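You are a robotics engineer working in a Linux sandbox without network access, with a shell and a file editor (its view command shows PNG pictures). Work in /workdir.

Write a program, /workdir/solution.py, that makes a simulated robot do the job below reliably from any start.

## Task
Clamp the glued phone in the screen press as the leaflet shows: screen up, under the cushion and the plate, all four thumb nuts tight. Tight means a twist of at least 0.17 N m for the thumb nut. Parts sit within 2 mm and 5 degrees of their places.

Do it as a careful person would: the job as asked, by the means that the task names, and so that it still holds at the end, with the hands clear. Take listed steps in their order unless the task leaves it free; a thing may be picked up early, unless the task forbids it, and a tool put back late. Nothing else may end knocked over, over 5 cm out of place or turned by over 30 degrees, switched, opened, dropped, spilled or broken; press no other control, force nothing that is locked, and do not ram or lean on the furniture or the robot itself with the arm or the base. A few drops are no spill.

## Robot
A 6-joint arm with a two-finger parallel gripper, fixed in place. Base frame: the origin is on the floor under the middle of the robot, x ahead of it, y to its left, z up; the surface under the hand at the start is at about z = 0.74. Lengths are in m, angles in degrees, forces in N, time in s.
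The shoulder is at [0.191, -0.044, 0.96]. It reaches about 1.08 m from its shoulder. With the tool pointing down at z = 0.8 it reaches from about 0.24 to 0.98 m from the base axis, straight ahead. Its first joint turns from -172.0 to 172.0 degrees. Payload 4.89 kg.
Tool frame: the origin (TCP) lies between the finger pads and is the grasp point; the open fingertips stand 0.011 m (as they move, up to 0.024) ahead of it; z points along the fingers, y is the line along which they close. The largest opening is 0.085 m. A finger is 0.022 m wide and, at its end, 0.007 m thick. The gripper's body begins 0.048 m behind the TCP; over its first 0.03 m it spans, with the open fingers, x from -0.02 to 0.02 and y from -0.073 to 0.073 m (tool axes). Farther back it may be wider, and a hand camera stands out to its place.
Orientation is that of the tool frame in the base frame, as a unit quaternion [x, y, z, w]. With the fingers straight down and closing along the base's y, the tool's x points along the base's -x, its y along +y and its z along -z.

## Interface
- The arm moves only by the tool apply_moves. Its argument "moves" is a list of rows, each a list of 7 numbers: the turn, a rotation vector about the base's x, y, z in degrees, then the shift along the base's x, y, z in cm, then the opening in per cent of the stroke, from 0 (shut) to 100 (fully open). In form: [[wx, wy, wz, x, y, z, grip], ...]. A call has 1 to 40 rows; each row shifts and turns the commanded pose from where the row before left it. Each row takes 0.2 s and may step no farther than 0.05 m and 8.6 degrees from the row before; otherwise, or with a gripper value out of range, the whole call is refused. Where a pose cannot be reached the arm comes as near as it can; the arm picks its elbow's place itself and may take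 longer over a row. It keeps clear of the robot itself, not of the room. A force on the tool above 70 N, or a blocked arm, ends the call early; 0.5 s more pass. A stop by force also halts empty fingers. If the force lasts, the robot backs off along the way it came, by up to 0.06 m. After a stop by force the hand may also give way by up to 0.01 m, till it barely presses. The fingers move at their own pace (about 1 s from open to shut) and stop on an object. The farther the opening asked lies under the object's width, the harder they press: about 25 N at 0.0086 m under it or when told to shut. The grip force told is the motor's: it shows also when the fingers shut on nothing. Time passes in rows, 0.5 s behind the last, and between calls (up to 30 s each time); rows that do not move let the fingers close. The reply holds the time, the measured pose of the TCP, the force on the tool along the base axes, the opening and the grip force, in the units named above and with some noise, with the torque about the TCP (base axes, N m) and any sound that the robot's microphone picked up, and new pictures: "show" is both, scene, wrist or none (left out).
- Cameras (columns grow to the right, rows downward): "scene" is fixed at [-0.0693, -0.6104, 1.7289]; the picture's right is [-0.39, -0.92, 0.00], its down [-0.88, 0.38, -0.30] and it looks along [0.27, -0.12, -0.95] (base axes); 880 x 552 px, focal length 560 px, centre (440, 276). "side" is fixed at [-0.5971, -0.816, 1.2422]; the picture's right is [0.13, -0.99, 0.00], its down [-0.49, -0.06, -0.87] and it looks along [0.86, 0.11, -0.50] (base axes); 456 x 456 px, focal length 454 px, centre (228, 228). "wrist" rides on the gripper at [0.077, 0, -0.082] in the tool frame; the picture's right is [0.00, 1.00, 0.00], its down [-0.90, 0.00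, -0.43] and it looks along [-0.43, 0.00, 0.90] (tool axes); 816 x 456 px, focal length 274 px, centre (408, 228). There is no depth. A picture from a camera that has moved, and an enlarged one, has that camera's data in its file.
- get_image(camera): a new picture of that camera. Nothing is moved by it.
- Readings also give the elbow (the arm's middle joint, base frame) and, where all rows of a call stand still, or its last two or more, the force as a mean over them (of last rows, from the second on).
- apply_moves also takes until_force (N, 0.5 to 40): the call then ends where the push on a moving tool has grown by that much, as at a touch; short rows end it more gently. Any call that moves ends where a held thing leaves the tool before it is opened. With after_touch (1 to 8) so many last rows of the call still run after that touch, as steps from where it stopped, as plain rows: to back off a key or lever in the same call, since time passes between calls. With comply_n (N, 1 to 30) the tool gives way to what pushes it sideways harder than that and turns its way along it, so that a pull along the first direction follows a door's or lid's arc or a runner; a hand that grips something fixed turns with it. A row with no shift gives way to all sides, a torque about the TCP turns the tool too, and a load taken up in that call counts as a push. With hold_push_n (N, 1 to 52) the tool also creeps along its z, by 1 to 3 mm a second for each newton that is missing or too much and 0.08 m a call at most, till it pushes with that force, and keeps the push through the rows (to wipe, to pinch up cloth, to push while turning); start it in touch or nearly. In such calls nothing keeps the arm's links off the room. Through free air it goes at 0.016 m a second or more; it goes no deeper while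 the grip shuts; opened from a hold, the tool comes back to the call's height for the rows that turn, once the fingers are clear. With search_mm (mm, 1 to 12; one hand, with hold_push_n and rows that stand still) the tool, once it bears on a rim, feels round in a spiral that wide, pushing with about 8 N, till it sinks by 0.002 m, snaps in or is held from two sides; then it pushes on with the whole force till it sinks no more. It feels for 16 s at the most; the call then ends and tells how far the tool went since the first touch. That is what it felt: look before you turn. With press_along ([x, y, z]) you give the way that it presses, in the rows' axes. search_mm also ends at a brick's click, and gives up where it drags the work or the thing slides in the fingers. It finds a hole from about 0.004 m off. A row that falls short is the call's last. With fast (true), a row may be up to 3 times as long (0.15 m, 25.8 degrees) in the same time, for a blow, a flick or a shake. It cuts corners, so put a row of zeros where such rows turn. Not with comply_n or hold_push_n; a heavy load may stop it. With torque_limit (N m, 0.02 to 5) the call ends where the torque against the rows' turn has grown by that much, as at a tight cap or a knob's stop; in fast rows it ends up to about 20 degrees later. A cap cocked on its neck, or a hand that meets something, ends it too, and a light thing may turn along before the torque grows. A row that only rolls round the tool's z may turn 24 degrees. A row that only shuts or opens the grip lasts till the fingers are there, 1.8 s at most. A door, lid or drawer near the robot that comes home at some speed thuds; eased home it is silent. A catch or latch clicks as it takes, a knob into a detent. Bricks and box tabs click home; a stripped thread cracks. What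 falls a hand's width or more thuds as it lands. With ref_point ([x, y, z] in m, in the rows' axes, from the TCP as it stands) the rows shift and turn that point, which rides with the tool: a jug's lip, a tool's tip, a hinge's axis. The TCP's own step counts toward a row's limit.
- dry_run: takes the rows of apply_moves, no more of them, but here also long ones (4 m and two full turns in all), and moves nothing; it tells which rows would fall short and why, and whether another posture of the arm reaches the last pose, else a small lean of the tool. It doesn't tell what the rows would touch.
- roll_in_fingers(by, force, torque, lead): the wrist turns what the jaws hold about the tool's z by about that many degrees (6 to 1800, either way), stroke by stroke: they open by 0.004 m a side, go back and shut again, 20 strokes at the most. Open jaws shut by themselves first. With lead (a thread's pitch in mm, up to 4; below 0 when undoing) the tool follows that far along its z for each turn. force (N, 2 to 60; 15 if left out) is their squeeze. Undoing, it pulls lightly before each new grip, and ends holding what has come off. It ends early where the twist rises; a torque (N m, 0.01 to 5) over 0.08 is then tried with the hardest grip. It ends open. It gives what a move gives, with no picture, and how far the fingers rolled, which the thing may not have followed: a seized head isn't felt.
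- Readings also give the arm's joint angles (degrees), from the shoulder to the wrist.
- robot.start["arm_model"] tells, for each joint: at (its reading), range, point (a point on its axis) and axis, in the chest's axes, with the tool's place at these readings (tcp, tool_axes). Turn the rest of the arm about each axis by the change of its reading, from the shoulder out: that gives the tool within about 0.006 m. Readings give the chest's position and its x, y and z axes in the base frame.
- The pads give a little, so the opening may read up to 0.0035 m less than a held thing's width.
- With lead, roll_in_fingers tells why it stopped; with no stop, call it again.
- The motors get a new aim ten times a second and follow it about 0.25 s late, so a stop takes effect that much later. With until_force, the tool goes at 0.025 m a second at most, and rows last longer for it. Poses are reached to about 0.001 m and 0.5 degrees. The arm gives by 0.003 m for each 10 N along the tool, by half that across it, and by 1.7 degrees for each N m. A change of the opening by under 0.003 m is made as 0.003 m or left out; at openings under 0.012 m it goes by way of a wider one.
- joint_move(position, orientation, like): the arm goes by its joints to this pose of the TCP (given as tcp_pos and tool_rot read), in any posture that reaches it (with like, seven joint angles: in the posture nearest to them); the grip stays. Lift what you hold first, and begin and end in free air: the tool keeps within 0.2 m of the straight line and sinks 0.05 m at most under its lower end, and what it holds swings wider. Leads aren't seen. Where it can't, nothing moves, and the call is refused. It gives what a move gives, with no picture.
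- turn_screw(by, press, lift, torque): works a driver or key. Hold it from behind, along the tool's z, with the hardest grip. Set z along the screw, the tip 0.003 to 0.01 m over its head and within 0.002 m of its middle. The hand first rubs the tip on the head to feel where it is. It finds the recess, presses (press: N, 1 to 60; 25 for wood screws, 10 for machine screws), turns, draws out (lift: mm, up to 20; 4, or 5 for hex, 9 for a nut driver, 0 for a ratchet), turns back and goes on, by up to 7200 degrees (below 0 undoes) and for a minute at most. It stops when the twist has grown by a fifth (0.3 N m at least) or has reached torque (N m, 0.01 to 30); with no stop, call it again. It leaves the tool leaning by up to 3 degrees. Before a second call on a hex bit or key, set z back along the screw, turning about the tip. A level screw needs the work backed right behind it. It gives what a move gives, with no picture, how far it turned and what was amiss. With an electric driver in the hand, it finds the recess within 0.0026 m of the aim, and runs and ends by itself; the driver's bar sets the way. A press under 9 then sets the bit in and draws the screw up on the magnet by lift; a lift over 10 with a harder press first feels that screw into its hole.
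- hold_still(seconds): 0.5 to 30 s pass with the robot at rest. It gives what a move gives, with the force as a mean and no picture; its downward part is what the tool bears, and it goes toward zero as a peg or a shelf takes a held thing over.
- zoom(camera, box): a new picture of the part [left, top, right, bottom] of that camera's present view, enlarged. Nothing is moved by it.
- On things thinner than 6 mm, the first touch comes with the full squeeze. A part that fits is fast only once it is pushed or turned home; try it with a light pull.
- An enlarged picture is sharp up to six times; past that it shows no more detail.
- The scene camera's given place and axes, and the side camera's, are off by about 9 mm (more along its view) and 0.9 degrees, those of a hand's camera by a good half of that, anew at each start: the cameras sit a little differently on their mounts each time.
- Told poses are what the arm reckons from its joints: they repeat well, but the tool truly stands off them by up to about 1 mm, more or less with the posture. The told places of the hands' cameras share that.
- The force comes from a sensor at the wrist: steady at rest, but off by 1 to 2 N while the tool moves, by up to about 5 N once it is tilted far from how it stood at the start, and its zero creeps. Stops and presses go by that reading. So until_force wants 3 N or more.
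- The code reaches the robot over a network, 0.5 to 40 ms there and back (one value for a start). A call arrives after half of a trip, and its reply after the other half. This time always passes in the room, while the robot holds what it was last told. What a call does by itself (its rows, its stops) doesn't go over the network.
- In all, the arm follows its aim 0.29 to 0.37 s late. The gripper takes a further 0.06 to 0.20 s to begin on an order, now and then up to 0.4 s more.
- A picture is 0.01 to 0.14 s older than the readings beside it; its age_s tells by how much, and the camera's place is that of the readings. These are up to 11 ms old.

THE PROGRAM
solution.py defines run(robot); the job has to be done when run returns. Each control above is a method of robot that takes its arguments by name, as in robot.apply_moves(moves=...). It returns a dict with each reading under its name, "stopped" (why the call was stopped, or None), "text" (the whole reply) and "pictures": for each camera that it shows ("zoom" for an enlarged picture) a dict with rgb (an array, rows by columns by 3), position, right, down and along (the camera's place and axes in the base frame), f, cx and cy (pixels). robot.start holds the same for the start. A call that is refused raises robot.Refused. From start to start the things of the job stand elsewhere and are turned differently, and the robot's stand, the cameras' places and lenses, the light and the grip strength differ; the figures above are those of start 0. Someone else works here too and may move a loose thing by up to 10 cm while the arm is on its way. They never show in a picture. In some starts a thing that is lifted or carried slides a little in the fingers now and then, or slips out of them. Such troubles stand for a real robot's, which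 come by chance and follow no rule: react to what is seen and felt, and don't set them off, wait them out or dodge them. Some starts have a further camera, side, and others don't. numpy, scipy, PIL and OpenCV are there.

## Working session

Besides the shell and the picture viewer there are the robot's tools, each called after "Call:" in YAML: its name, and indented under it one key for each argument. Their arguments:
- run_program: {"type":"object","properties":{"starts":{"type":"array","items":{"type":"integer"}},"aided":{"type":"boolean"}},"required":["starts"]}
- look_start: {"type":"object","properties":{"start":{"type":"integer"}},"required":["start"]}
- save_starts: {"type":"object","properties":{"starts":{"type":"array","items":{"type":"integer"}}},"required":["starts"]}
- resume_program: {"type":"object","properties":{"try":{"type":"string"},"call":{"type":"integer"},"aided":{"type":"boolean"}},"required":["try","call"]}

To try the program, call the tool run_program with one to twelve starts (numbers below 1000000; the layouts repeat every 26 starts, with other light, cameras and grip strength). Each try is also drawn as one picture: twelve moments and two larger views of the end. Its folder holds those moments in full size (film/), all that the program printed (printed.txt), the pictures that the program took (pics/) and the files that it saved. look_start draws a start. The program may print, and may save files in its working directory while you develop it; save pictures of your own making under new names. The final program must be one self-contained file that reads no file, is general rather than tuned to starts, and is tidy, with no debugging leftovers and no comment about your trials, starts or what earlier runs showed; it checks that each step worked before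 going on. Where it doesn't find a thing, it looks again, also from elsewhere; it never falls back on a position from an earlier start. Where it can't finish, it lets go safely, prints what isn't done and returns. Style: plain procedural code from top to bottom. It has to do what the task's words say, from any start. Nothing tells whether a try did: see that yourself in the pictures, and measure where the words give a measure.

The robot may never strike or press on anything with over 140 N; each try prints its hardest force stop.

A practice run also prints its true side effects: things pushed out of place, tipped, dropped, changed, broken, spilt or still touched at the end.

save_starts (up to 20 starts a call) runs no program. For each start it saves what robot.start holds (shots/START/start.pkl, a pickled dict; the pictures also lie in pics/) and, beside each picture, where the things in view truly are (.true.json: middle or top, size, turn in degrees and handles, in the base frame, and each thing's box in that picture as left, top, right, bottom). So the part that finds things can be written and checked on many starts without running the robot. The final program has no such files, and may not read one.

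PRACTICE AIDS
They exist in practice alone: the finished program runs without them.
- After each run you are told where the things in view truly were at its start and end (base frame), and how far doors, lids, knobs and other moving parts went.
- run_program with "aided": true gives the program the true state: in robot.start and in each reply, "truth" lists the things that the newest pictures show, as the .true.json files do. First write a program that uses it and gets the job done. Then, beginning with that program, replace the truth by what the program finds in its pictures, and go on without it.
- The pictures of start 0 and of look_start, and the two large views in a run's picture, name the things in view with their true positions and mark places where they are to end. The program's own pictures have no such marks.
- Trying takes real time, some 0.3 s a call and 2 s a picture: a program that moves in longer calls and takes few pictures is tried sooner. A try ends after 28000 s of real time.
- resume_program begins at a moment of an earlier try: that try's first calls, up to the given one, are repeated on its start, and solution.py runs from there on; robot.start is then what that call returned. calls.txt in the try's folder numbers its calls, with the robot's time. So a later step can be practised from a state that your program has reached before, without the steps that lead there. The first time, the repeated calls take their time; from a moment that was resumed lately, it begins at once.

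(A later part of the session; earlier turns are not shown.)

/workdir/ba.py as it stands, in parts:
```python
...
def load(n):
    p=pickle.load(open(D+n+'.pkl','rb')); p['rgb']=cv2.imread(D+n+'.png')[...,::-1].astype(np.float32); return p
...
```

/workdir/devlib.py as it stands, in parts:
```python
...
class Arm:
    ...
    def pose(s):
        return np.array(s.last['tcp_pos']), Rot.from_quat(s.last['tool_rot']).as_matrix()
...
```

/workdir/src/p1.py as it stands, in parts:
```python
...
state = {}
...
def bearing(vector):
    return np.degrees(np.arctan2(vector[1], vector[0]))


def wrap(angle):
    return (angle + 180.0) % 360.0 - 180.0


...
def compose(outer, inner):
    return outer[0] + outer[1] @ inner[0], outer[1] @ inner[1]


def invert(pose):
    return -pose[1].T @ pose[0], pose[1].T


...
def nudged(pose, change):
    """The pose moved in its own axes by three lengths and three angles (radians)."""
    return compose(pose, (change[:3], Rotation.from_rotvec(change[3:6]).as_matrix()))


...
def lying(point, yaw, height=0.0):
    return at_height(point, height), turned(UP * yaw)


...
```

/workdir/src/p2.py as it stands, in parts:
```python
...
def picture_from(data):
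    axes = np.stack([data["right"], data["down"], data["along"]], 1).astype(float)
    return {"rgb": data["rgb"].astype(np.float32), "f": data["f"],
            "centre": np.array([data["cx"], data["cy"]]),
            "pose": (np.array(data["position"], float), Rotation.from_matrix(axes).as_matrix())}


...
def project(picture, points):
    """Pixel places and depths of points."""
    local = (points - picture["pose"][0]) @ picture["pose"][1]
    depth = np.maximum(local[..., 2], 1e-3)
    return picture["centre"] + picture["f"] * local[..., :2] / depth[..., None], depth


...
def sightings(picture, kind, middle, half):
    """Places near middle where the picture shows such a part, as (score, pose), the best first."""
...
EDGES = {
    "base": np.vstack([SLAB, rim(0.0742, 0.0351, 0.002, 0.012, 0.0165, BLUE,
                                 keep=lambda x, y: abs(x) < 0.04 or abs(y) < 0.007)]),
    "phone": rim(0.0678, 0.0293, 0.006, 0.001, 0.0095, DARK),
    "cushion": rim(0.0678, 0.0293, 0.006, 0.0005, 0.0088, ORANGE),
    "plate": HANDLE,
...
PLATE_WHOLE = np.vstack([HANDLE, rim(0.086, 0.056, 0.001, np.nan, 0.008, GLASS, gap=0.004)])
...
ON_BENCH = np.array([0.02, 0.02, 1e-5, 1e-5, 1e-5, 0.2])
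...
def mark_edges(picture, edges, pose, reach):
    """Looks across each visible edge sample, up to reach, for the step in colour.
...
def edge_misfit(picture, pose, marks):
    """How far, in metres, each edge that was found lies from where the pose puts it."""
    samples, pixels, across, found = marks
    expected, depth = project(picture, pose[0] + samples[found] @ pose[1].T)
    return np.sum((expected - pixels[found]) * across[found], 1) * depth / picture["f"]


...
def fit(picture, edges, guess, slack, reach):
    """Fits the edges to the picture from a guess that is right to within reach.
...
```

```bash
cd /workdir && cat runs/004_start6/printed.txt | cut -c1-220 | head -40; echo ----; cut -c1-260 runs/005_start6/log.txt | head -50; python3 -c "
import pickle,json
print(pickle.load(open('runs/005_start6/nut_over.pkl','rb')))
print(pickle.load(open('runs/004_start6/base0.pkl','rb')))
for t in json.load(open('shots/6/pics/000_scene.true.json'))['things']: print(t['name'],t['centre'],t['yaw'])
"; sed -n '/^def run/,$p' runs/004_start6/solution.py
```

```text
would fall short: row 1 (row 1: joint 3 at its end (1 is at the shoulder); short by 0.106 m and 0.0 degrees; no clear posture reaches the last pose from here)
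time_s: 6.0 | tcp_pos: [0.4346, -0.4759, 0.8606] | tool_rot: [0.912, 0.409, -0.001, 0.0] | contact_force: [0.1, -0.3, 0.6] | mean force: [0.01, -0.32, 0.58] | torque: [0.05, 0.02, 0.02] | gripper_width: 0.0853 | gripper_
time_s: 9.0 | tcp_pos: [0.4356, -0.4758, 0.8293] | tool_rot: [0.691, 0.723, 0.0, 0.001] | contact_force: [0.0, -0.1, 0.2] | mean force: [-0.11, -0.17, 0.35] | torque: [0.01, -0.01, 0.03] | gripper_width: 0.0853 | gripper
time_s: 11.9 | tcp_pos: [0.4347, -0.476, 0.8701] | tool_rot: [0.357, 0.934, -0.001, -0.002] | contact_force: [0.0, 0.1, -0.3] | mean force: [0.07, -0.02, -0.24] | torque: [-0.01, 0.0, -0.02] | gripper_width: 0.0853 | gri
time_s: 14.3 | tcp_pos: [0.4348, -0.4759, 0.8608] | tool_rot: [0.352, 0.919, 0.064, -0.162] | contact_force: [0.6, -0.6, 0.4] | mean force: [0.64, -0.68, 0.31] | torque: [0.07, 0.09, 0.02] | gripper_width: 0.0853 | gripp
time_s: 17.5 | tcp_pos: [0.435, -0.476, 0.8594] | tool_rot: [0.352, 0.919, -0.063, 0.164] | contact_force: [-1.0, 0.4, -0.2] | mean force: [-0.81, 0.15, -0.33] | torque: [-0.04, -0.16, -0.01] | gripper_width: 0.0853 | gr
time_s: 20.6 | tcp_pos: [0.4352, -0.476, 0.8998] | tool_rot: [-0.025, 1.0, -0.001, -0.002] | contact_force: [0.3, -0.4, -0.1] | mean force: [0.09, -0.4, -0.02] | torque: [0.06, 0.04, -0.01] | gripper_width: 0.0853 | grip
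time_s: 23.6 | tcp_pos: [0.4351, -0.476, 0.8307] | tool_rot: [-0.406, 0.914, 0.001, 0.0] | contact_force: [0.1, -0.1, 0.3] | mean force: [0.12, -0.12, 0.51] | torque: [0.02, 0.0, 0.02] | gripper_width: 0.0853 | gripper_f
time_s: 26.5 | tcp_pos: [0.4355, -0.4761, 0.8594] | tool_rot: [0.726, -0.688, 0.002, 0.001] | contact_force: [0.0, 0.0, -0.5] | mean force: [-0.02, 0.03, -0.39] | torque: [0.0, 0.0, -0.01] | gripper_width: 0.0853 | gripp
time_s: 33.0 | tcp_pos: [0.348, -0.5727, 0.8147] | tool_rot: [-0.392, 0.883, 0.104, 0.237] | contact_force: [-0.1, 0.3, -0.2] | mean force: [-0.12, 0.11, -0.34] | torque: [0.0, 0.02, -0.01] | gripper_width: 0.0853 | grip
time_s: 40.0 | tcp_pos: [0.3381, -0.3893, 0.8152] | tool_rot: [0.348, 0.901, -0.094, 0.244] | contact_force: [-1.3, 0.3, -0.3] | mean force: [-1.07, 0.13, -0.33] | torque: [-0.02, -0.21, 0.02] | gripper_width: 0.0853 | g
time_s: 48.8 | tcp_pos: [0.5228, -0.3795, 0.8157] | tool_rot: [0.882, 0.392, -0.238, 0.107] | contact_force: [-0.1, 0.0, 0.2] | mean force: [0.04, 0.03, 0.48] | torque: [-0.01, -0.03, 0.01] | gripper_width: 0.0853 | grip
time_s: 55.3 | tcp_pos: [0.5056, -0.4754, 0.8103] | tool_rot: [0.25, 0.933, -0.066, 0.249] | contact_force: [-1.3, 0.9, -0.4] | mean force: [-1.05, 0.88, -0.44] | torque: [-0.09, -0.21, -0.02] | gripper_width: 0.0853 | g
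time_s: 71.1 | tcp_pos: [0.4595, -0.172, 0.8101] | tool_rot: [0.253, 0.933, -0.066, 0.248] | contact_force: [-0.7, 0.2, -0.2] | mean force: [-0.8, 0.28, -0.25] | torque: [0.0, -0.12, -0.01] | gripper_width: 0.0853 | grip
time_s: 89.0 | tcp_pos: [0.3627, -0.6224, 0.8099] | tool_rot: [0.249, 0.934, -0.066, 0.248] | contact_force: [-1.0, 0.4, -0.5] | mean force: [-0.73, 0.35, -0.5] | torque: [-0.03, -0.18, -0.01] | gripper_width: 0.0853 | g
time_s: 105.2 | tcp_pos: [0.5972, -0.5834, 0.8103] | tool_rot: [0.251, 0.934, -0.068, 0.247] | contact_force: [-1.1, 0.5, 0.0] | mean force: [-0.87, 0.38, -0.06] | torque: [-0.04, -0.16, -0.01] | gripper_width: 0.0853 | 
100 stopped in row 24: the force on the tool changed by as much as was asked; the commanded pose now lies on the row's line, as far along as the tool got time_s: 126.6 | tcp_pos: [0.4207, -0.3003, 0.7509] | tool_rot: [0.
time_s: 127.6 | tcp_pos: [0.4207, -0.3003, 0.7509] | tool_rot: [0.258, 0.966, 0.001, -0.002] | contact_force: [-0.1, -0.3, 1.1] | mean force: [-0.16, -0.24, 1.14] | torque: [0.05, -0.03, 0.01] | gripper_width: 0.0853 | g
85 stopped in row 20: the force on the tool changed by as much as was asked; the commanded pose now lies on the row's line, as far along as the tool got time_s: 135.1 | tcp_pos: [0.4199, -0.3001, 0.7558] | tool_rot: [0.2
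time_s: 136.1 | tcp_pos: [0.4199, -0.3001, 0.7558] | tool_rot: [0.258, 0.966, 0.002, -0.002] | contact_force: [-0.1, -0.3, 0.7] | mean force: [0.09, -0.27, 0.78] | torque: [0.07, -0.05, 0.01] | gripper_width: 0.0724 | gr
69 stopped in row 15: the force on the tool changed by as much as was asked; the commanded pose now lies on the row's line, as far along as the tool got time_s: 142.4 | tcp_pos: [0.4198, -0.3002, 0.7597] | tool_rot: [0.2
time_s: 143.5 | tcp_pos: [0.4199, -0.3003, 0.7597] | tool_rot: [0.258, 0.966, -0.003, -0.001] | contact_force: [-0.1, -0.2, 0.8] | mean force: [0.16, -0.02, 0.82] | torque: [0.04, 0.0, 0.03] | gripper_width: 0.0584 | gri
45 stopped in row 11: the force on the tool changed by as much as was asked; the commanded pose now lies on the row's line, as far along as the tool got time_s: 149.2 | tcp_pos: [0.4201, -0.2999, 0.7627] | tool_rot: [0.2
time_s: 150.2 | tcp_pos: [0.4201, -0.2999, 0.7628] | tool_rot: [0.26, 0.966, 0.001, 0.002] | contact_force: [0.0, -0.2, 0.7] | mean force: [0.04, -0.1, 0.88] | torque: [0.05, 0.01, 0.01] | gripper_width: 0.0384 | gripper
29 stopped in row 10: the force on the tool changed by as much as was asked; the commanded pose now lies on the row's line, as far along as the tool got time_s: 155.1 | tcp_pos: [0.4199, -0.2999, 0.7641] | tool_rot: [0.2
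time_s: 156.1 | tcp_pos: [0.4199, -0.2999, 0.7642] | tool_rot: [0.26, 0.966, 0.0, -0.002] | contact_force: [-0.1, -0.1, 0.1] | mean force: [-0.03, -0.01, 0.37] | torque: [0.03, -0.03, 0.01] | gripper_width: 0.0244 | grip
0 stopped in row 10: the force on the tool changed by as much as was asked; the commanded pose now lies on the row's line, as far along as the tool got time_s: 161.6 | tcp_pos: [0.4199, -0.3, 0.7641] | tool_rot: [0.26, 0
time_s: 162.6 | tcp_pos: [0.4199, -0.3, 0.7641] | tool_rot: [0.26, 0.966, 0.001, 0.002] | contact_force: [-0.2, -0.1, 0.6] | mean force: [-0.31, 0.01, 0.61] | torque: [0.01, -0.01, 0.0] | gripper_width: 0.0 | gripper_for
----
phone grip time_s: 9.7 | tcp_pos: [0.4494, -0.6722, 0.7616] | contact_force: [-0.2, 0.1, 0.4] | mean force: [-0.14, -0.09, 0.25] | torque: [0.11, -0.04, 0.04] | gripper_width: 0.0592 | gripper_force: 29.5
time_s: 12.0 | tcp_pos: [0.4492, -0.6717, 0.8499] | contact_force: [-0.1, -0.1, -2.0] | mean force: [-0.12, -0.15, -1.92] | torque: [0.02, -0.01, -0.01] | gripper_width: 0.0592 | gripper_force: 29.7
touch time_s: 21.1 | tcp_pos: [0.4359, -0.4756, 0.79] | contact_force: [0.9, -1.3, -0.4] | torque: [0.06, 0.01, 0.01] | gripper_width: 0.0592 | gripper_force: 29.5 | stopped in row 20: the force on the tool changed by as much as was asked; the commanded pose n
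search time_s: 24.2 | tcp_pos: [0.436, -0.4753, 0.7783] | contact_force: [-0.6, 0.7, 1.0] | mean force: [0.46, -0.82, 3.71] | torque: [-0.1, -0.06, 0.0] | gripper_width: 0.0588 | gripper_force: 29.5 | the tool went since the first touch: [0.0, 0.0002, -0.0095]
touch time_s: 25.5 | tcp_pos: [0.436, -0.4753, 0.7783] | contact_force: [-0.8, 0.0, 0.2] | torque: [-0.14, -0.21, 0.02] | gripper_width: 0.0588 | gripper_force: 29.6 | stopped in row 4: the force on the tool changed by as much as was asked; the commanded pose 
time_s: 26.5 | tcp_pos: [0.436, -0.4754, 0.7783] | contact_force: [-0.3, 0.2, 0.1] | mean force: [-0.27, 0.07, 0.25] | torque: [-0.02, -0.05, 0.01] | gripper_width: 0.0716 | gripper_force: 0.0
[{'name': 'press base', 'centre': [0.435, -0.476, 0.767], 'size': [0.18, 0.112, 0.053], 'yaw': -42.0, 'tilt': 0, 'foot_top_z': [0.74, 0.793]}, {'name': 'glued phone', 'centre': [0.435, -0.475, 0.762], 'size': [0.136, 0.059, 0.01], 'yaw': 138.0, 'tilt': 0, 'foo
cush grip time_s: 36.1 | tcp_pos: [0.684, -0.633, 0.7624] | contact_force: [0.1, -0.4, 3.0] | mean force: [-0.03, -0.33, 1.73] | torque: [0.07, 0.03, -0.01] | gripper_width: 0.0572 | gripper_force: 28.8
time_s: 38.4 | tcp_pos: [0.6846, -0.6331, 0.8495] | contact_force: [-0.1, -0.2, -0.7] | mean force: [-0.13, -0.14, -0.68] | torque: [0.04, -0.02, -0.01] | gripper_width: 0.0572 | gripper_force: 29.4
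touch time_s: 46.4 | tcp_pos: [0.4356, -0.4748, 0.7922] | contact_force: [-0.8, 0.1, 0.5] | torque: [0.05, -0.06, 0.02] | gripper_width: 0.0572 | gripper_force: 29.0 | stopped in row 17: the force on the tool changed by as much as was asked; the commanded pose
search time_s: 57.9 | tcp_pos: [0.4342, -0.4751, 0.7894] | contact_force: [-0.8, 1.5, 1.3] | mean force: [-0.37, 0.2, 7.43] | torque: [-0.01, 0.04, -0.01] | gripper_width: 0.0568 | gripper_force: 29.0 | the tool went since the first touch: [-0.0011, -0.0003, -
touch time_s: 59.1 | tcp_pos: [0.4341, -0.4752, 0.7894] | contact_force: [-0.5, 0.1, 0.8] | torque: [0.01, 0.03, -0.02] | gripper_width: 0.0568 | gripper_force: 29.2 | stopped in row 3: the force on the tool changed by as much as was asked; the commanded pose 
time_s: 60.3 | tcp_pos: [0.4341, -0.4752, 0.7894] | contact_force: [0.3, -0.3, 0.5] | mean force: [-0.05, -0.11, 0.47] | torque: [0.05, 0.04, 0.01] | gripper_width: 0.0708 | gripper_force: 0.0
[{'name': 'press base', 'centre': [0.435, -0.476, 0.767], 'size': [0.18, 0.112, 0.053], 'yaw': -42.0, 'tilt': 0, 'foot_top_z': [0.74, 0.793]}, {'name': 'glued phone', 'centre': [0.436, -0.475, 0.762], 'size': [0.136, 0.059, 0.01], 'yaw': 138.0, 'tilt': 0, 'foo
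plate grip time_s: 69.1 | tcp_pos: [0.5461, -0.2208, 0.7752] | contact_force: [-1.7, 1.9, 4.2] | mean force: [-0.34, 0.53, 0.59] | torque: [-0.07, 0.05, -0.01] | gripper_width: 0.018 | gripper_force: 29.7
time_s: 71.4 | tcp_pos: [0.5469, -0.2217, 0.8499] | contact_force: [0.3, -0.5, -2.2] | mean force: [0.36, -0.45, -2.03] | torque: [0.08, 0.05, -0.02] | gripper_width: 0.018 | gripper_force: 29.9
touch time_s: 81.8 | tcp_pos: [0.436, -0.4754, 0.8113] | contact_force: [-0.2, -0.2, -1.7] | torque: [0.04, -0.02, 0.01] | gripper_width: 0.018 | gripper_force: 29.9 | stopped in row 28: the force on the tool changed by as much as was asked; the commanded pose
time_s: 83.1 | tcp_pos: [0.4361, -0.4755, 0.8114] | contact_force: [-0.2, -0.4, 0.2] | mean force: [-0.07, -0.25, -0.2] | torque: [0.06, -0.02, 0.0] | gripper_width: 0.0364 | gripper_force: 0.1
[{'name': 'press base', 'centre': [0.435, -0.476, 0.767], 'size': [0.18, 0.112, 0.053], 'yaw': -42.0, 'tilt': 0, 'foot_top_z': [0.74, 0.793]}, {'name': 'glued phone', 'centre': [0.436, -0.475, 0.762], 'size': [0.136, 0.059, 0.01], 'yaw': 138.0, 'tilt': 0, 'foo
nut grip time_s: 90.9 | tcp_pos: [0.5917, -0.5241, 0.7689] | contact_force: [0.3, -0.4, 0.3] | mean force: [0.04, -0.45, 0.22] | torque: [0.05, 0.06, 0.01] | gripper_width: 0.0248 | gripper_force: 29.9
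touch time_s: 100.8 | tcp_pos: [0.3528, -0.4596, 0.8211] | contact_force: [0.0, -0.4, 0.4] | torque: [0.06, 0.06, 0.02] | gripper_width: 0.0248 | gripper_force: 29.8 | stopped in row 17: the force on the tool changed by as much as was asked; the commanded pose
search time_s: 106.5 | tcp_pos: [0.3522, -0.4598, 0.8182] | contact_force: [0.5, 0.1, 0.6] | mean force: [-1.17, 0.43, 7.25] | torque: [-0.07, 0.0, -0.02] | gripper_width: 0.0244 | gripper_force: 29.9 | the tool went since the first touch: [-0.0001, 0.0, -0.00
roll time_s: 171.8
tcp_pos: [0.3526, -0.4593, 0.8161]
tool_rot: [0.933, -0.359, -0.001, 0.007]
contact_force: [-0.3, -0.1, -0.3]
mean force: [-0.05, -0.06, -0.28]
torque: [0.0, -0.04, 0.0]
gripper_width: 0.0372
gripper_force: 0.0
joint angles: [-71.5, 23.1, 0.0, 115.5, 139.2, 90.6, 150.6]
elbow: [0.1199, -0.1561, 1.351]
chest position: [-0.0, 0.0002, 0.9602]
chest axes: [[1.0, 0.0, 0.0], [0.0, 1.0, 0.0], [0.0, 0.0, 1.0]]
fingers rolled: 1080.0
strokes: 7 None
[([0.653, -0.438, 0.747], 128.0, 0), ([0.353, -0.46, 0.794], -57.0, 0), ([0.697, -0.316, 0.747], -144.0, 0), ([0.688, -0.263, 0.747], 121.0, 0)] [([0.435, -0.476, 0.767], -42.0, 0)] [([0.437, -0.476, 0.792], -42.0, 0)]
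roll time_s: 235.2
tcp_pos: [0.3521, -0.4591, 0.8138]
tool_rot: [0.934, -0.358, 0.0, 0.001]
contact_force: [0.0, -0.4, 0.2]
mean force: [-0.14, -0.24, 0.17]
torque: [0.06, 0.01, 0.0]
gripper_width: 0.0372
gripper_force: 0.1
joint angles: [-71.8, 23.3, 0.0, 115.4, 138.9, 90.1, 150.2]
elbow: [0.119, -0.158, 1.35]
chest position: [-0.0, 0.0002, 0.9602]
chest axes: [[1.0, 0.0, 0.0], [0.0, 1.0, 0.0], [0.0, 0.0, 1.0]]
fingers rolled: 900.0
{'position': array([ 0.2959, -0.4068,  0.9168]), 'right': array([6.712e-01, 7.412e-01, 7.000e-04]), 'down': array([ 0.6685, -0.606 ,  0.4311]), 'along': array([ 0.3199, -0.2889, -0.9024]), 'f': 1095.3, 'cx': 412.0, 'cy': 56.0, 'age_s': 0.021, 'tcp': array([ 0.3529, -0.4589,  0.836 ]), 'R': array([[-7.40821326e-01,  6.71699547e-01,  1.86583208e-03],
       [ 6.71699547e-01,  7.40823326e-01, -7.19935206e-04],
       [-1.86583208e-03,  7.19935206e-04, -9.99998000e-01]])}
{'position': array([ 0.4859, -0.4178,  0.9412]), 'right': array([ 0.7469, -0.6649, -0.0012]), 'down': array([-0.5993, -0.6739,  0.4321]), 'along': array([-0.2881, -0.322 , -0.9018]), 'f': 410.8, 'cx': 408.0, 'cy': 243.0, 'age_s': 0.033, 'tcp': array([ 0.4346, -0.4759,  0.8606]), 'R': array([[ 6.65109817e-01,  7.46743328e-01, -1.82577831e-03],
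       [ 7.46743328e-01, -6.65111819e-01, -8.18797509e-04],
       [-1.82577831e-03, -8.18797509e-04, -9.99997998e-01]])}
press base [0.435, -0.476, 0.767] -42.0
glued phone [0.449, -0.673, 0.745] -150.0
press cushion [0.684, -0.634, 0.744] 101.0
press plate [0.546, -0.222, 0.756] -44.0
thumb nut [0.653, -0.438, 0.747] 128.0
thumb nut [0.592, -0.525, 0.747] -71.0
thumb nut [0.697, -0.316, 0.747] -144.0
thumb nut [0.688, -0.263, 0.747] 121.0
def run(robot):
    a = Arm(robot)
    T = truth(robot.start)
    b = T['press base'][0]; c = np.array(b['centre']); y0 = b['yaw'] + 180
    print(robot.dry_run(moves=[[0,0,0,60,-30,-20,100]])['text'])
    a.goto([c[0], c[1], 0.95], down(y0))
    k = 0
    for yaw, lean, z in ((-90,0,.86),(-45,0,.83),(0,0,.87),(0,20,.86),(0,-20,.86),(45,0,.9),(90,0,.83),(135,0,.86)):
        a.goto([c[0], c[1], z], down(y0 + yaw, lean)); r = a.rows([[0]*6+[100]]*2); print(brief(r))
        zoomat(robot, a, f'base{k}', c, 1.5); k += 1
    # low views
    a.goto([c[0], c[1], .88], down(y0+90))
    for yaw, nm in ((90, 'sideA'), (0, 'sideB'), (-90, 'sideC')):
        a.goto(a.pose()[0]*[1,1,0]+[0,0,.88], down(y0+yaw))
        p = c + hd(y0 + yaw) * 0.13; p[2] = 0.88
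        a.goto(p, down(y0 + yaw, -30)); p[2] = .815; a.goto(p); r = a.rows([[0]*6+[100]]*2); print(brief(r))
        zoomat(robot, a, nm, c, 2)
        zoomat(robot, a, nm + 'z', c + hd(y0) * (.06 if yaw else .072) + hd(y0 + 90) * (.04 if yaw>=0 else -.04), 5)
    for nm, t, k in (('nutside', T['thumb nut'][1], 6), ('plateside', T['press plate'][0], 2), ('phoneside', T['glued phone'][0], 2.5), ('cushside', T['press cushion'][0], 2.5)):
        c = np.array(t['centre']); yaw = 150
        a.goto(a.pose()[0]*[1,1,0]+[0,0,.88])
        p = c + hd(yaw) * 0.10; p[2] = 0.88
        a.goto(p, down(yaw, -30)); p[2] = .81; a.goto(p); r = a.rows([[0]*6+[100]]*2); print(brief(r))
        zoomat(robot, a, nm, c, k)
        a.goto(a.pose()[0]*[1,1,0]+[0,0,.88])
        for j, yy in enumerate((t['yaw'] % 180 + 45, t['yaw'] % 180 + 135)):
            if 'nut' in nm: yy = 90 + 90 * j
            a.goto([c[0], c[1], .85], down(yy)); a.rows([[0]*6+[100]]*2)
            zoomat(robot, a, f'{nm[:4]}{j}', c, 5 if 'nut' in nm else 1.6)
        a.goto([c[0], c[1], .88], down(150))
    # finger length at several openings
    a.goto([.42, -.30, .88], down(150))
    for g in (100, 85, 69, 45, 29, 0):
        a.goto([.42, -.30, .772], down(150), grip=g); a.rows([[0]*6+[g]]*4)
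        r = a.rows([[0,0,0,0,0,-.1,g]]*30, until_force=4); print(g, r['stopped'], brief(r))
        r = robot.hold_still(seconds=0.5); a.last = r; print(brief(r))
    a.goto([.42, -.30, .88])
```

```bash
cd /workdir && cat > t3.py <<'E'
import pickle,json,sys,time
exec(open('src/p1.py').read()+open('src/p2.py').read())
s=pickle.load(open('shots/6/start.pkl','rb'))
tp=(np.array(s['tcp_pos']),Rotation.from_quat(s['tool_rot']).as_matrix())
state.update(bench=.74,hub=np.array([.06,0,.96]),done=[],boards=[],mount=compose(invert(tp),picture_from(s['pictures']['wrist'])['pose']))
print(state['mount'])
ERR=np.array([-1.5,2.8,-4.3,-4.5,5.5,-5.3])*1e-3
def load(f,opening=.0853,err=ERR):
    d=pickle.load(open(f+'.pkl','rb')); d['rgb']=cv2.imread(f+'.png')[...,::-1]
    p=picture_from(d); p['tool']=(d['tcp'],d['R']); p['opening']=opening; p['raw']=p['pose']; p['pose']=nudged(p['pose'],err); return p
def overlay(pic,edges,pose,reach=.001):
    im=pic['rgb'][...,::-1].astype(np.uint8).copy()
    sm,px,ac,fo=mark_edges(pic,edges,pose,reach)
    ex=project(pic,pose[0]+sm@pose[1].T)[0]
    for e,p,f in zip(ex,px,fo):
        cv2.circle(im,tuple(((e-.5)*16).astype(int)),24,(0,255,0) if f else (0,0,255),-1,cv2.LINE_AA,4)
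    return im
def show(L,cols=2,sc=1):
    while len(L)%cols: L.append(L[0]*0)
    im=np.vstack([np.hstack(L[i:i+cols]) for i in range(0,len(L),cols)])
    cv2.imwrite('v/a.jpg',cv2.resize(im,None,fx=sc,fy=sc,interpolation=cv2.INTER_AREA))
if __name__=='__main__':
  rng=np.random.default_rng(0); L=[]
  for kind,files,c,y in (('base',[f'base{i}' for i in range(8)],(.4356,-.4749),-42.2),('phone',['phon0','phon1'],(.449,-.673),-150),('cushion',['cush0','cush1'],(.684,-.634),101),('plate',['plat0','plat1'],(.546,-.222),-44),('nut',['nuts0','nuts1'],(.592,-.525),0)):
    for f in files:
        pic=load('runs/004_start6/'+f); out=[]
        E=PLATE_WHOLE if kind=='plate' else EDGES[kind]
        t0=time.time()
        for k in range(6):
            g=lying(np.array(c)+rng.normal(0,.002 if kind!='nut' else .001,2),y+rng.normal(0,2))
            p,sh=fit(pic,E,g,ON_BENCH,.006 if kind!='nut' else .003); out.append([*(p[0][:2]-c)*1e3,wrap(bearing(p[1][:,0])-y),sh])
        out=np.array(out); print(f,np.median(out,0).round(2),np.ptp(out,axis=0).round(2),round((time.time()-t0)/6,2),[(round(float(a),2),np.round((b[0][:2]-c)*1e3,1),round(float(bearing(b[1][:,0])))) for a,b in sightings(pic,kind,c,.05)][:1])
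        if f[-1] in '0' or f=='base2': L.append(overlay(pic,E,p))
  show(L,2,.8)
E
python3 t3.py
```

```text
(array([ 0.07667837,  0.00019264, -0.08090736]), array([[ 2.31965378e-03, -9.03501346e-01, -4.28578973e-01],
       [ 9.99997285e-01,  2.00084852e-03,  1.19436131e-03],
       [-2.21585449e-04, -4.28580580e-01,  9.03503535e-01]]))Traceback (most recent call last):
  File "/workdir/t3.py", line 32, in <module>
    out=np.array(out); print(f,np.median(out,0).round(2),np.ptp(out,axis=0).round(2),round((time.time()-t0)/6,2),[(round(float(a),2),np.round((b[0][:2]-c)*1e3,1),round(float(bearing(b[1][:,0])))) for a,b in sightings(pic,kind,c,.05)][:1])
                                                                                                                                                                                                               ~~~~~~~~~^^^^^^^^^^^^^^^^
  File "<string>", line 341, in sightings
  File "<string>", line 353, in on_open_bench
KeyError: 'outline'
```

```bash
cd /workdir && sed -i "s/^print(state\['mount'\])/state['outline']=np.array([[-2,-2],[2,-2],[2,2],[-2,2]],np.float32)/" t3.py && python3 t3.py
```

```text
base0 [-0.13 -0.89 -0.04  0.8 ] [0. 0. 0. 0.] 0.03 [(0.93, array([2., 2.]), 140)]
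base1 [-0.56  0.09  0.24  0.6 ] [0. 0. 0. 0.] 0.03 [(0.88, array([0., 2.]), 140)]
base2 [-0.12  0.09  0.08  0.82] [0. 0. 0. 0.] 0.04 [(0.93, array([-2.,  2.]), 140)]
base3 [-0.22  0.17  0.16  0.69] [0. 0. 0. 0.] 0.04 [(0.92, array([ 2., -2.]), 140)]
base4 [ 1.28 -1.17 -0.17  0.74] [0. 0. 0. 0.] 0.04 [(0.87, array([-6.,  4.]), 140)]
base5 [0.12 0.07 0.05 0.72] [0. 0. 0. 0.] 0.02 [(0.95, array([-2.,  0.]), 140)]
base6 [0.11 1.37 0.1  0.71] [0.   0.   0.   0.01] 0.03 [(0.95, array([-2., -2.]), 140)]
base7 [-0.87  1.12  0.42  0.52] [0. 0. 0. 0.] 0.04 [(0.93, array([ 0., -2.]), 140)]
phon0 [-0.22  0.87  0.    1.  ] [0. 0. 0. 0.] 0.02 [(0.99, array([0., 0.]), 30)]
phon1 [-0.31  0.94 -0.21  1.  ] [0. 0. 0. 0.] 0.02 [(0.99, array([0., 0.]), 30)]
cush0 [ 0.28  0.36 -0.47  1.  ] [0. 0. 0. 0.] 0.02 [(1.0, array([0., 0.]), 100)]
cush1 [ 0.41 -0.13 -0.59  0.95] [0. 0. 0. 0.] 0.01 [(1.0, array([0., 0.]), 100)]
plat0 [0.12 1.1  0.12 0.94] [0. 0. 0. 0.] 0.02 [(0.99, array([2., 2.]), 135)]
plat1 [0.01 1.3  0.06 0.94] [0. 0. 0. 0.] 0.02 [(0.99, array([0., 6.]), 135)]
nuts0 [ 0.24  0.93 -0.96  0.96] [0.   0.02 6.34 0.04] 0.01 [(1.0, array([-0.5, -0.5]), 0)]
nuts1 [ 0.25  0.99 -2.82  0.98] [0.01 0.01 6.6  0.02] 0.01 [(1.0, array([1.5, 1.5]), 0)]
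```

View /workdir/v/a.jpg

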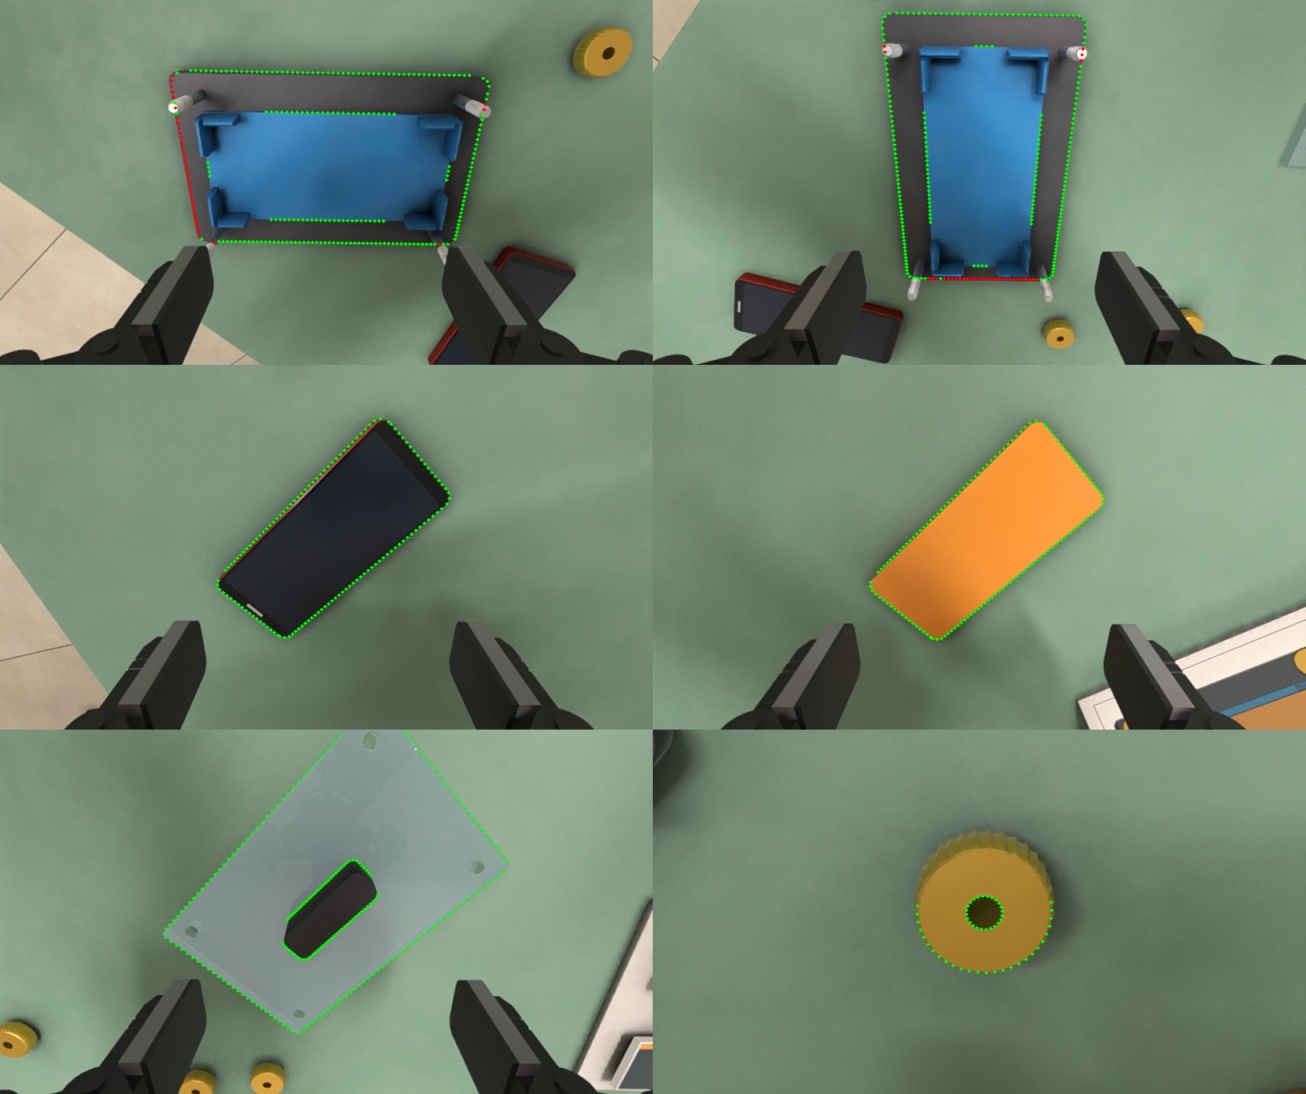

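```bash
cd /workdir && cat > t4.py <<'E'
exec(open('t3.py').read().split("if __name__")[0])
from scipy.optimize import least_squares
pics=[load(f'runs/004_start6/base{i}') for i in range(8)]
base=lying((.4356,-.4749),-42.2)
def model(q):
    return np.vstack([rim(q[0],q[1],q[7],0,q[2],DARK), rim(q[3],q[4],.002,q[2],q[5],BLUE,keep=lambda x,y:abs(x)<.04 or abs(y)<.007)])
q0=np.array([.09,.056,.012,.0742,.0351,.0165,0,.006])
E=model(q0); nS=len(SLAB)
v=np.r_[ERR,np.zeros(3),np.zeros(7)]
def adj(sm,v):
    sm=sm.copy(); slab=(np.abs(sm[:,0])>.08)|(np.abs(sm[:,1])>.045); d=v[9:]
    sm[slab,0]*=1+d[0]/.09; sm[slab,1]*=1+d[1]/.056; sm[np.isclose(sm[:,2],.012),2]+=d[2]
    sm[~slab,0]*=1+d[3]/.0742; sm[~slab,1]*=1+d[4]/.0351; sm[np.isclose(sm[:,2],.0165),2]+=d[5]; sm[sm[:,2]==0,2]+=d[6]
    return sm
for it,reach in enumerate((.003,.002,.002)):
    B=lambda v:nudged(base,np.array([v[6],v[7],0,0,0,v[8]]))
    M=[mark_edges(dict(p,pose=nudged(p['raw'],v[:6])),E,B(v),reach) for p in pics]
    f=lambda v:np.concatenate([edge_misfit(dict(p,pose=nudged(p['raw'],v[:6])),B(v),(adj(m[0],v),*m[1:])) for p,m in zip(pics,M)]+[v[9:]*.1])*1e3
    r=least_squares(f,v,loss='cauchy',f_scale=.3,x_scale=1e-3); v=r.x
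    print((v*1e3).round(2),np.median(np.abs(r.fun)).round(3))
for p,m in zip(pics,M):
    e=edge_misfit(dict(p,pose=nudged(p['raw'],v[:6])),B(v),(adj(m[0],v),*m[1:]))*1e3; sm=m[0][m[3]]
    g={'x+':sm[:,0]>.0899,'x-':sm[:,0]<-.0899,'y+':sm[:,1]>.0559,'y-':sm[:,1]<-.0559,'py+':np.isclose(sm[:,1],.0351),'py-':np.isclose(sm[:,1],-.0351)}
    print({k:(round(float(np.median(e[s])),2),int(sm[s][0,2]*1e3)) for k,s in g.items() if s.any()})
E
python3 t4.py
```

```text
[-1.87  3.45 -3.34 -1.65  7.41 -4.97  0.03  0.02 -0.12 -0.38 -0.3   1.54
 -0.46 -0.21  1.04  8.76] 0.096
[-1.87  3.42 -3.29 -1.63  7.38 -4.96  0.03  0.02 -0.15 -0.37 -0.29  1.45
 -0.43 -0.2   0.95  8.67] 0.095
[-1.87  3.42 -3.29 -1.63  7.39 -4.97  0.03  0.02 -0.13 -0.37 -0.29  1.45
 -0.43 -0.2   0.94  8.67] 0.094
{'x+': (0.12, 12), 'x-': (0.07, 12), 'y+': (-0.08, 0), 'y-': (-0.03, 12), 'py+': (0.6, 12), 'py-': (-0.02, 16)}
{'x+': (0.06, 12), 'x-': (0.03, 12), 'y+': (-0.03, 12), 'y-': (0.1, 12), 'py+': (0.24, 12), 'py-': (0.05, 16)}
{'x+': (-0.03, 12), 'x-': (-0.03, 12), 'y+': (0.06, 12), 'y-': (0.12, 12), 'py+': (-0.05, 16), 'py-': (-0.17, 16)}
{'x+': (-0.11, 12), 'x-': (-0.09, 12), 'y+': (-0.09, 12), 'y-': (0.04, 12), 'py+': (-0.08, 16), 'py-': (-0.08, 16)}
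{'x+': (-0.01, 12), 'y+': (0.0, 12), 'y-': (0.13, 12), 'py+': (-0.11, 16), 'py-': (-0.14, 16)}
{'x+': (-0.06, 12), 'x-': (0.07, 12), 'y+': (0.05, 12), 'y-': (-0.43, 12), 'py+': (0.02, 16), 'py-': (-0.1, 12)}
{'x+': (-0.01, 12), 'x-': (-0.03, 12), 'y+': (-0.07, 12), 'y-': (0.16, 0), 'py+': (0.1, 16), 'py-': (0.37, 12)}
{'x+': (-1.79, 12), 'x-': (-0.3, 12), 'y+': (-0.08, 12), 'y-': (-0.41, 12), 'py+': (0.09, 16), 'py-': (0.03, 12)}
```

```bash
cd /workdir && cat > t5.py <<'E'
exec(open('t3.py').read().split("if __name__")[0])
err=np.array([-1.87,3.42,-3.29,-1.63,7.39,-4.97])*1e-3
base=lying((.4356,-.4749),-42.2); L=[]
for f in ('sideA','sideB','sideAz','sideCz'):
    p=load('runs/004_start6/'+f,err=err); im=p['rgb'][...,::-1].astype(np.uint8).copy()
    for z,c in ((0,(0,0,255)),(.004,(255,0,255)),(.012,(0,255,0))):
        E=rim(.09,.056,.006,0,0,DARK,gap=.004); P=base[0]+np.c_[E[:,:2],np.full(len(E),z)]@base[1].T
        for e in project(p,P)[0]: cv2.circle(im,tuple(((e-.5)*16).astype(int)),16,c,-1,cv2.LINE_AA,4)
    L.append(im)
show(L,2,.9)
E
python3 t5.py
```

```text
(no output)
```

View /workdir/v/a.jpg

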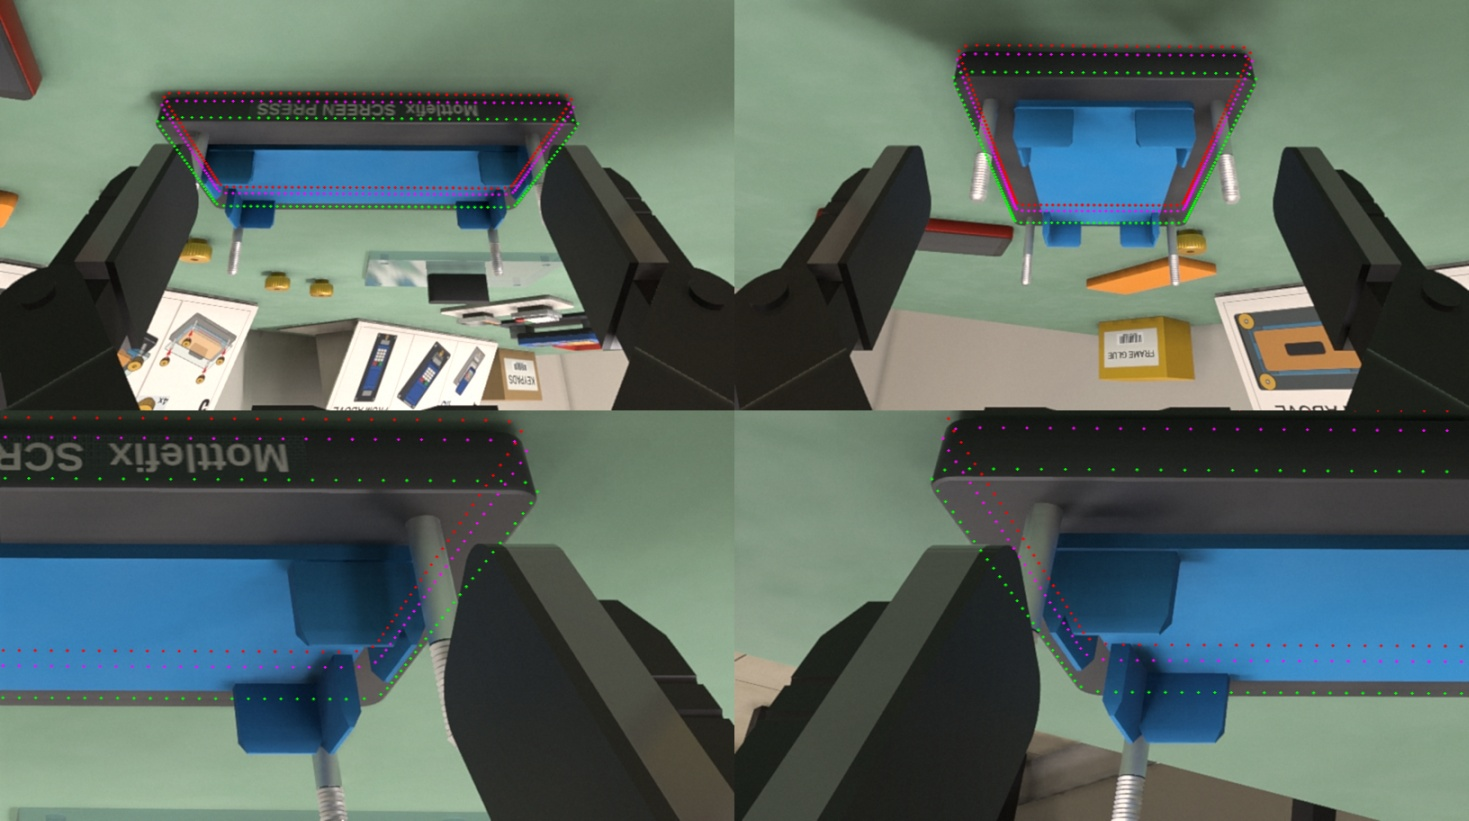

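```bash
cd /workdir && sed -i 's/^SLAB = .*/SLAB = rim(0.0898, 0.0558, 0.006, 0.0025, 0.0138, DARK)/; s/rim(0.0742, 0.0351, 0.002, 0.012, 0.0165, BLUE,/rim(0.074, 0.035, 0.002, 0.014, 0.0169, BLUE,/' src/p2.py && cat > t4.py <<'E'
exec(open('t3.py').read().split("if __name__")[0])
from scipy.optimize import least_squares
base=lying((.4356,-.4749),-42.2)
E=EDGES['base']
def adj(sm,v):
    sm=sm.copy(); slab=(np.abs(sm[:,0])>.08)|(np.abs(sm[:,1])>.045); d=v[9:]; z=sm[:,2].copy()
    sm[slab,0]*=1+d[0]/.09; sm[slab,1]*=1+d[1]/.056; sm[np.isclose(z,.0138),2]+=d[2]
    sm[~slab,0]*=1+d[3]/.0742; sm[~slab,1]*=1+d[4]/.0351; sm[np.isclose(z,.0169),2]+=d[5]; sm[np.isclose(z,.0025),2]+=d[6]
    return sm
for names,w in (([f'base{i}' for i in range(8)]+['sideA','sideB','sideC'],.1),([f'base{i}' for i in range(8)],100),(['base0','base2','base5','base7'],100),(['base1','base2','base6'],100),(['base0','base6'],100)):
  pics=[load(f'runs/004_start6/{n}') for n in names]
  v=np.r_[ERR,np.zeros(3),np.zeros(7)]
  for it,reach in enumerate((.003,.002,.0015)):
    B=lambda v:nudged(base,np.array([v[6],v[7],0,0,0,v[8]]))
    M=[mark_edges(dict(p,pose=nudged(p['raw'],v[:6])),E,B(v),reach) for p in pics]
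    f=lambda v:np.concatenate([edge_misfit(dict(p,pose=nudged(p['raw'],v[:6])),B(v),(adj(m[0],v),*m[1:])) for p,m in zip(pics,M)]+[v[9:]*w])*1e3
    r=least_squares(f,v,loss='cauchy',f_scale=.3,x_scale=1e-3); v=r.x
  print(len(names),(v*1e3).round(2).tolist(),np.median(np.abs(r.fun)).round(3))
  print('   ',[ (lambda q:(np.round((q[0][0][:2]-base[0][:2])*1e3,2).tolist(),round(float(q[1]),2)))(fit(dict(p,pose=nudged(p['raw'],v[:6])),E,base,ON_BENCH,.004)) for p in [load(f'runs/004_start6/base{i}') for i in range(8)]])
E
python3 t4.py
```

```text
11 [-1.74, 3.52, -3.21, -1.2, 6.81, -4.83, 0.01, 0.03, -0.18, -0.34, -0.24, -0.07, -0.25, -0.06, 0.44, -0.67] 0.116
    [([-0.33, -0.41], 0.7), ([0.15, -0.25], 0.72), ([0.14, -0.16], 0.89), ([0.11, -0.03], 0.96), ([-0.34, 0.34], 0.85), ([0.11, -0.35], 0.93), ([0.4, 0.03], 0.62), ([0.02, -0.14], 0.82)]
8 [-2.1, 3.01, -3.37, -2.41, 8.23, -4.81, -0.02, -0.02, 0.0, 0.0, -0.04, -0.72, -0.0, 0.0, -0.0, 0.0] 0.104
    [([-0.24, -0.1], 0.69), ([0.04, 0.07], 0.73), ([-0.11, -0.0], 0.91), ([-0.12, 0.13], 0.97), ([-0.63, 0.45], 0.81), ([-0.13, -0.36], 0.92), ([0.2, -0.24], 0.67), ([0.0, -0.33], 0.83)]
4 [8.31, 3.15, -3.84, -4.47, -50.86, 118.78, 0.09, -0.18, -136.61, -0.0, -0.0, -0.0, 0.0, 0.0, 0.0, 0.0] 0.164
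    [([0.71, 0.55], 0.22), ([0.55, 0.95], 0.25), ([0.43, -0.31], 0.2), ([-1.94, -2.67], 0.24), ([1.88, 2.55], 0.22), ([0.38, 0.09], 0.2), ([0.03, -0.41], 0.37), ([0.82, -0.77], 0.22)]
3 [-6.38, 2.86, -3.81, -5.14, 34.18, -66.23, -0.08, 0.2, 67.38, -0.0, -0.17, -0.0, 0.0, 0.0, 0.0, 0.0] 0.1
    [([-0.19, -0.14], 0.94), ([0.17, 0.22], 0.97), ([0.03, 0.22], 0.96), ([1.97, 2.21], 0.9), ([-1.77, -1.85], 0.79), ([0.01, -0.15], 0.97), ([0.05, 0.17], 0.82), ([-0.33, 0.06], 0.77)]
2 [37.73, 10.16, -0.42, -10.62, -223.82, 470.18, 0.44, -0.3, -528.77, 0.0, -0.0, -0.0, 0.0, 0.0, 0.0, 0.0] 0.092
    [([-1.84, -0.85], 0.1), ([-0.81, 0.09], 0.06), ([0.16, 0.24], 0.1), ([-0.38, -0.08], 0.07), ([2.74, 3.3], 0.07), ([0.08, 1.07], 0.06), ([1.5, 0.54], 0.08), ([0.99, 0.29], 0.08)]
```

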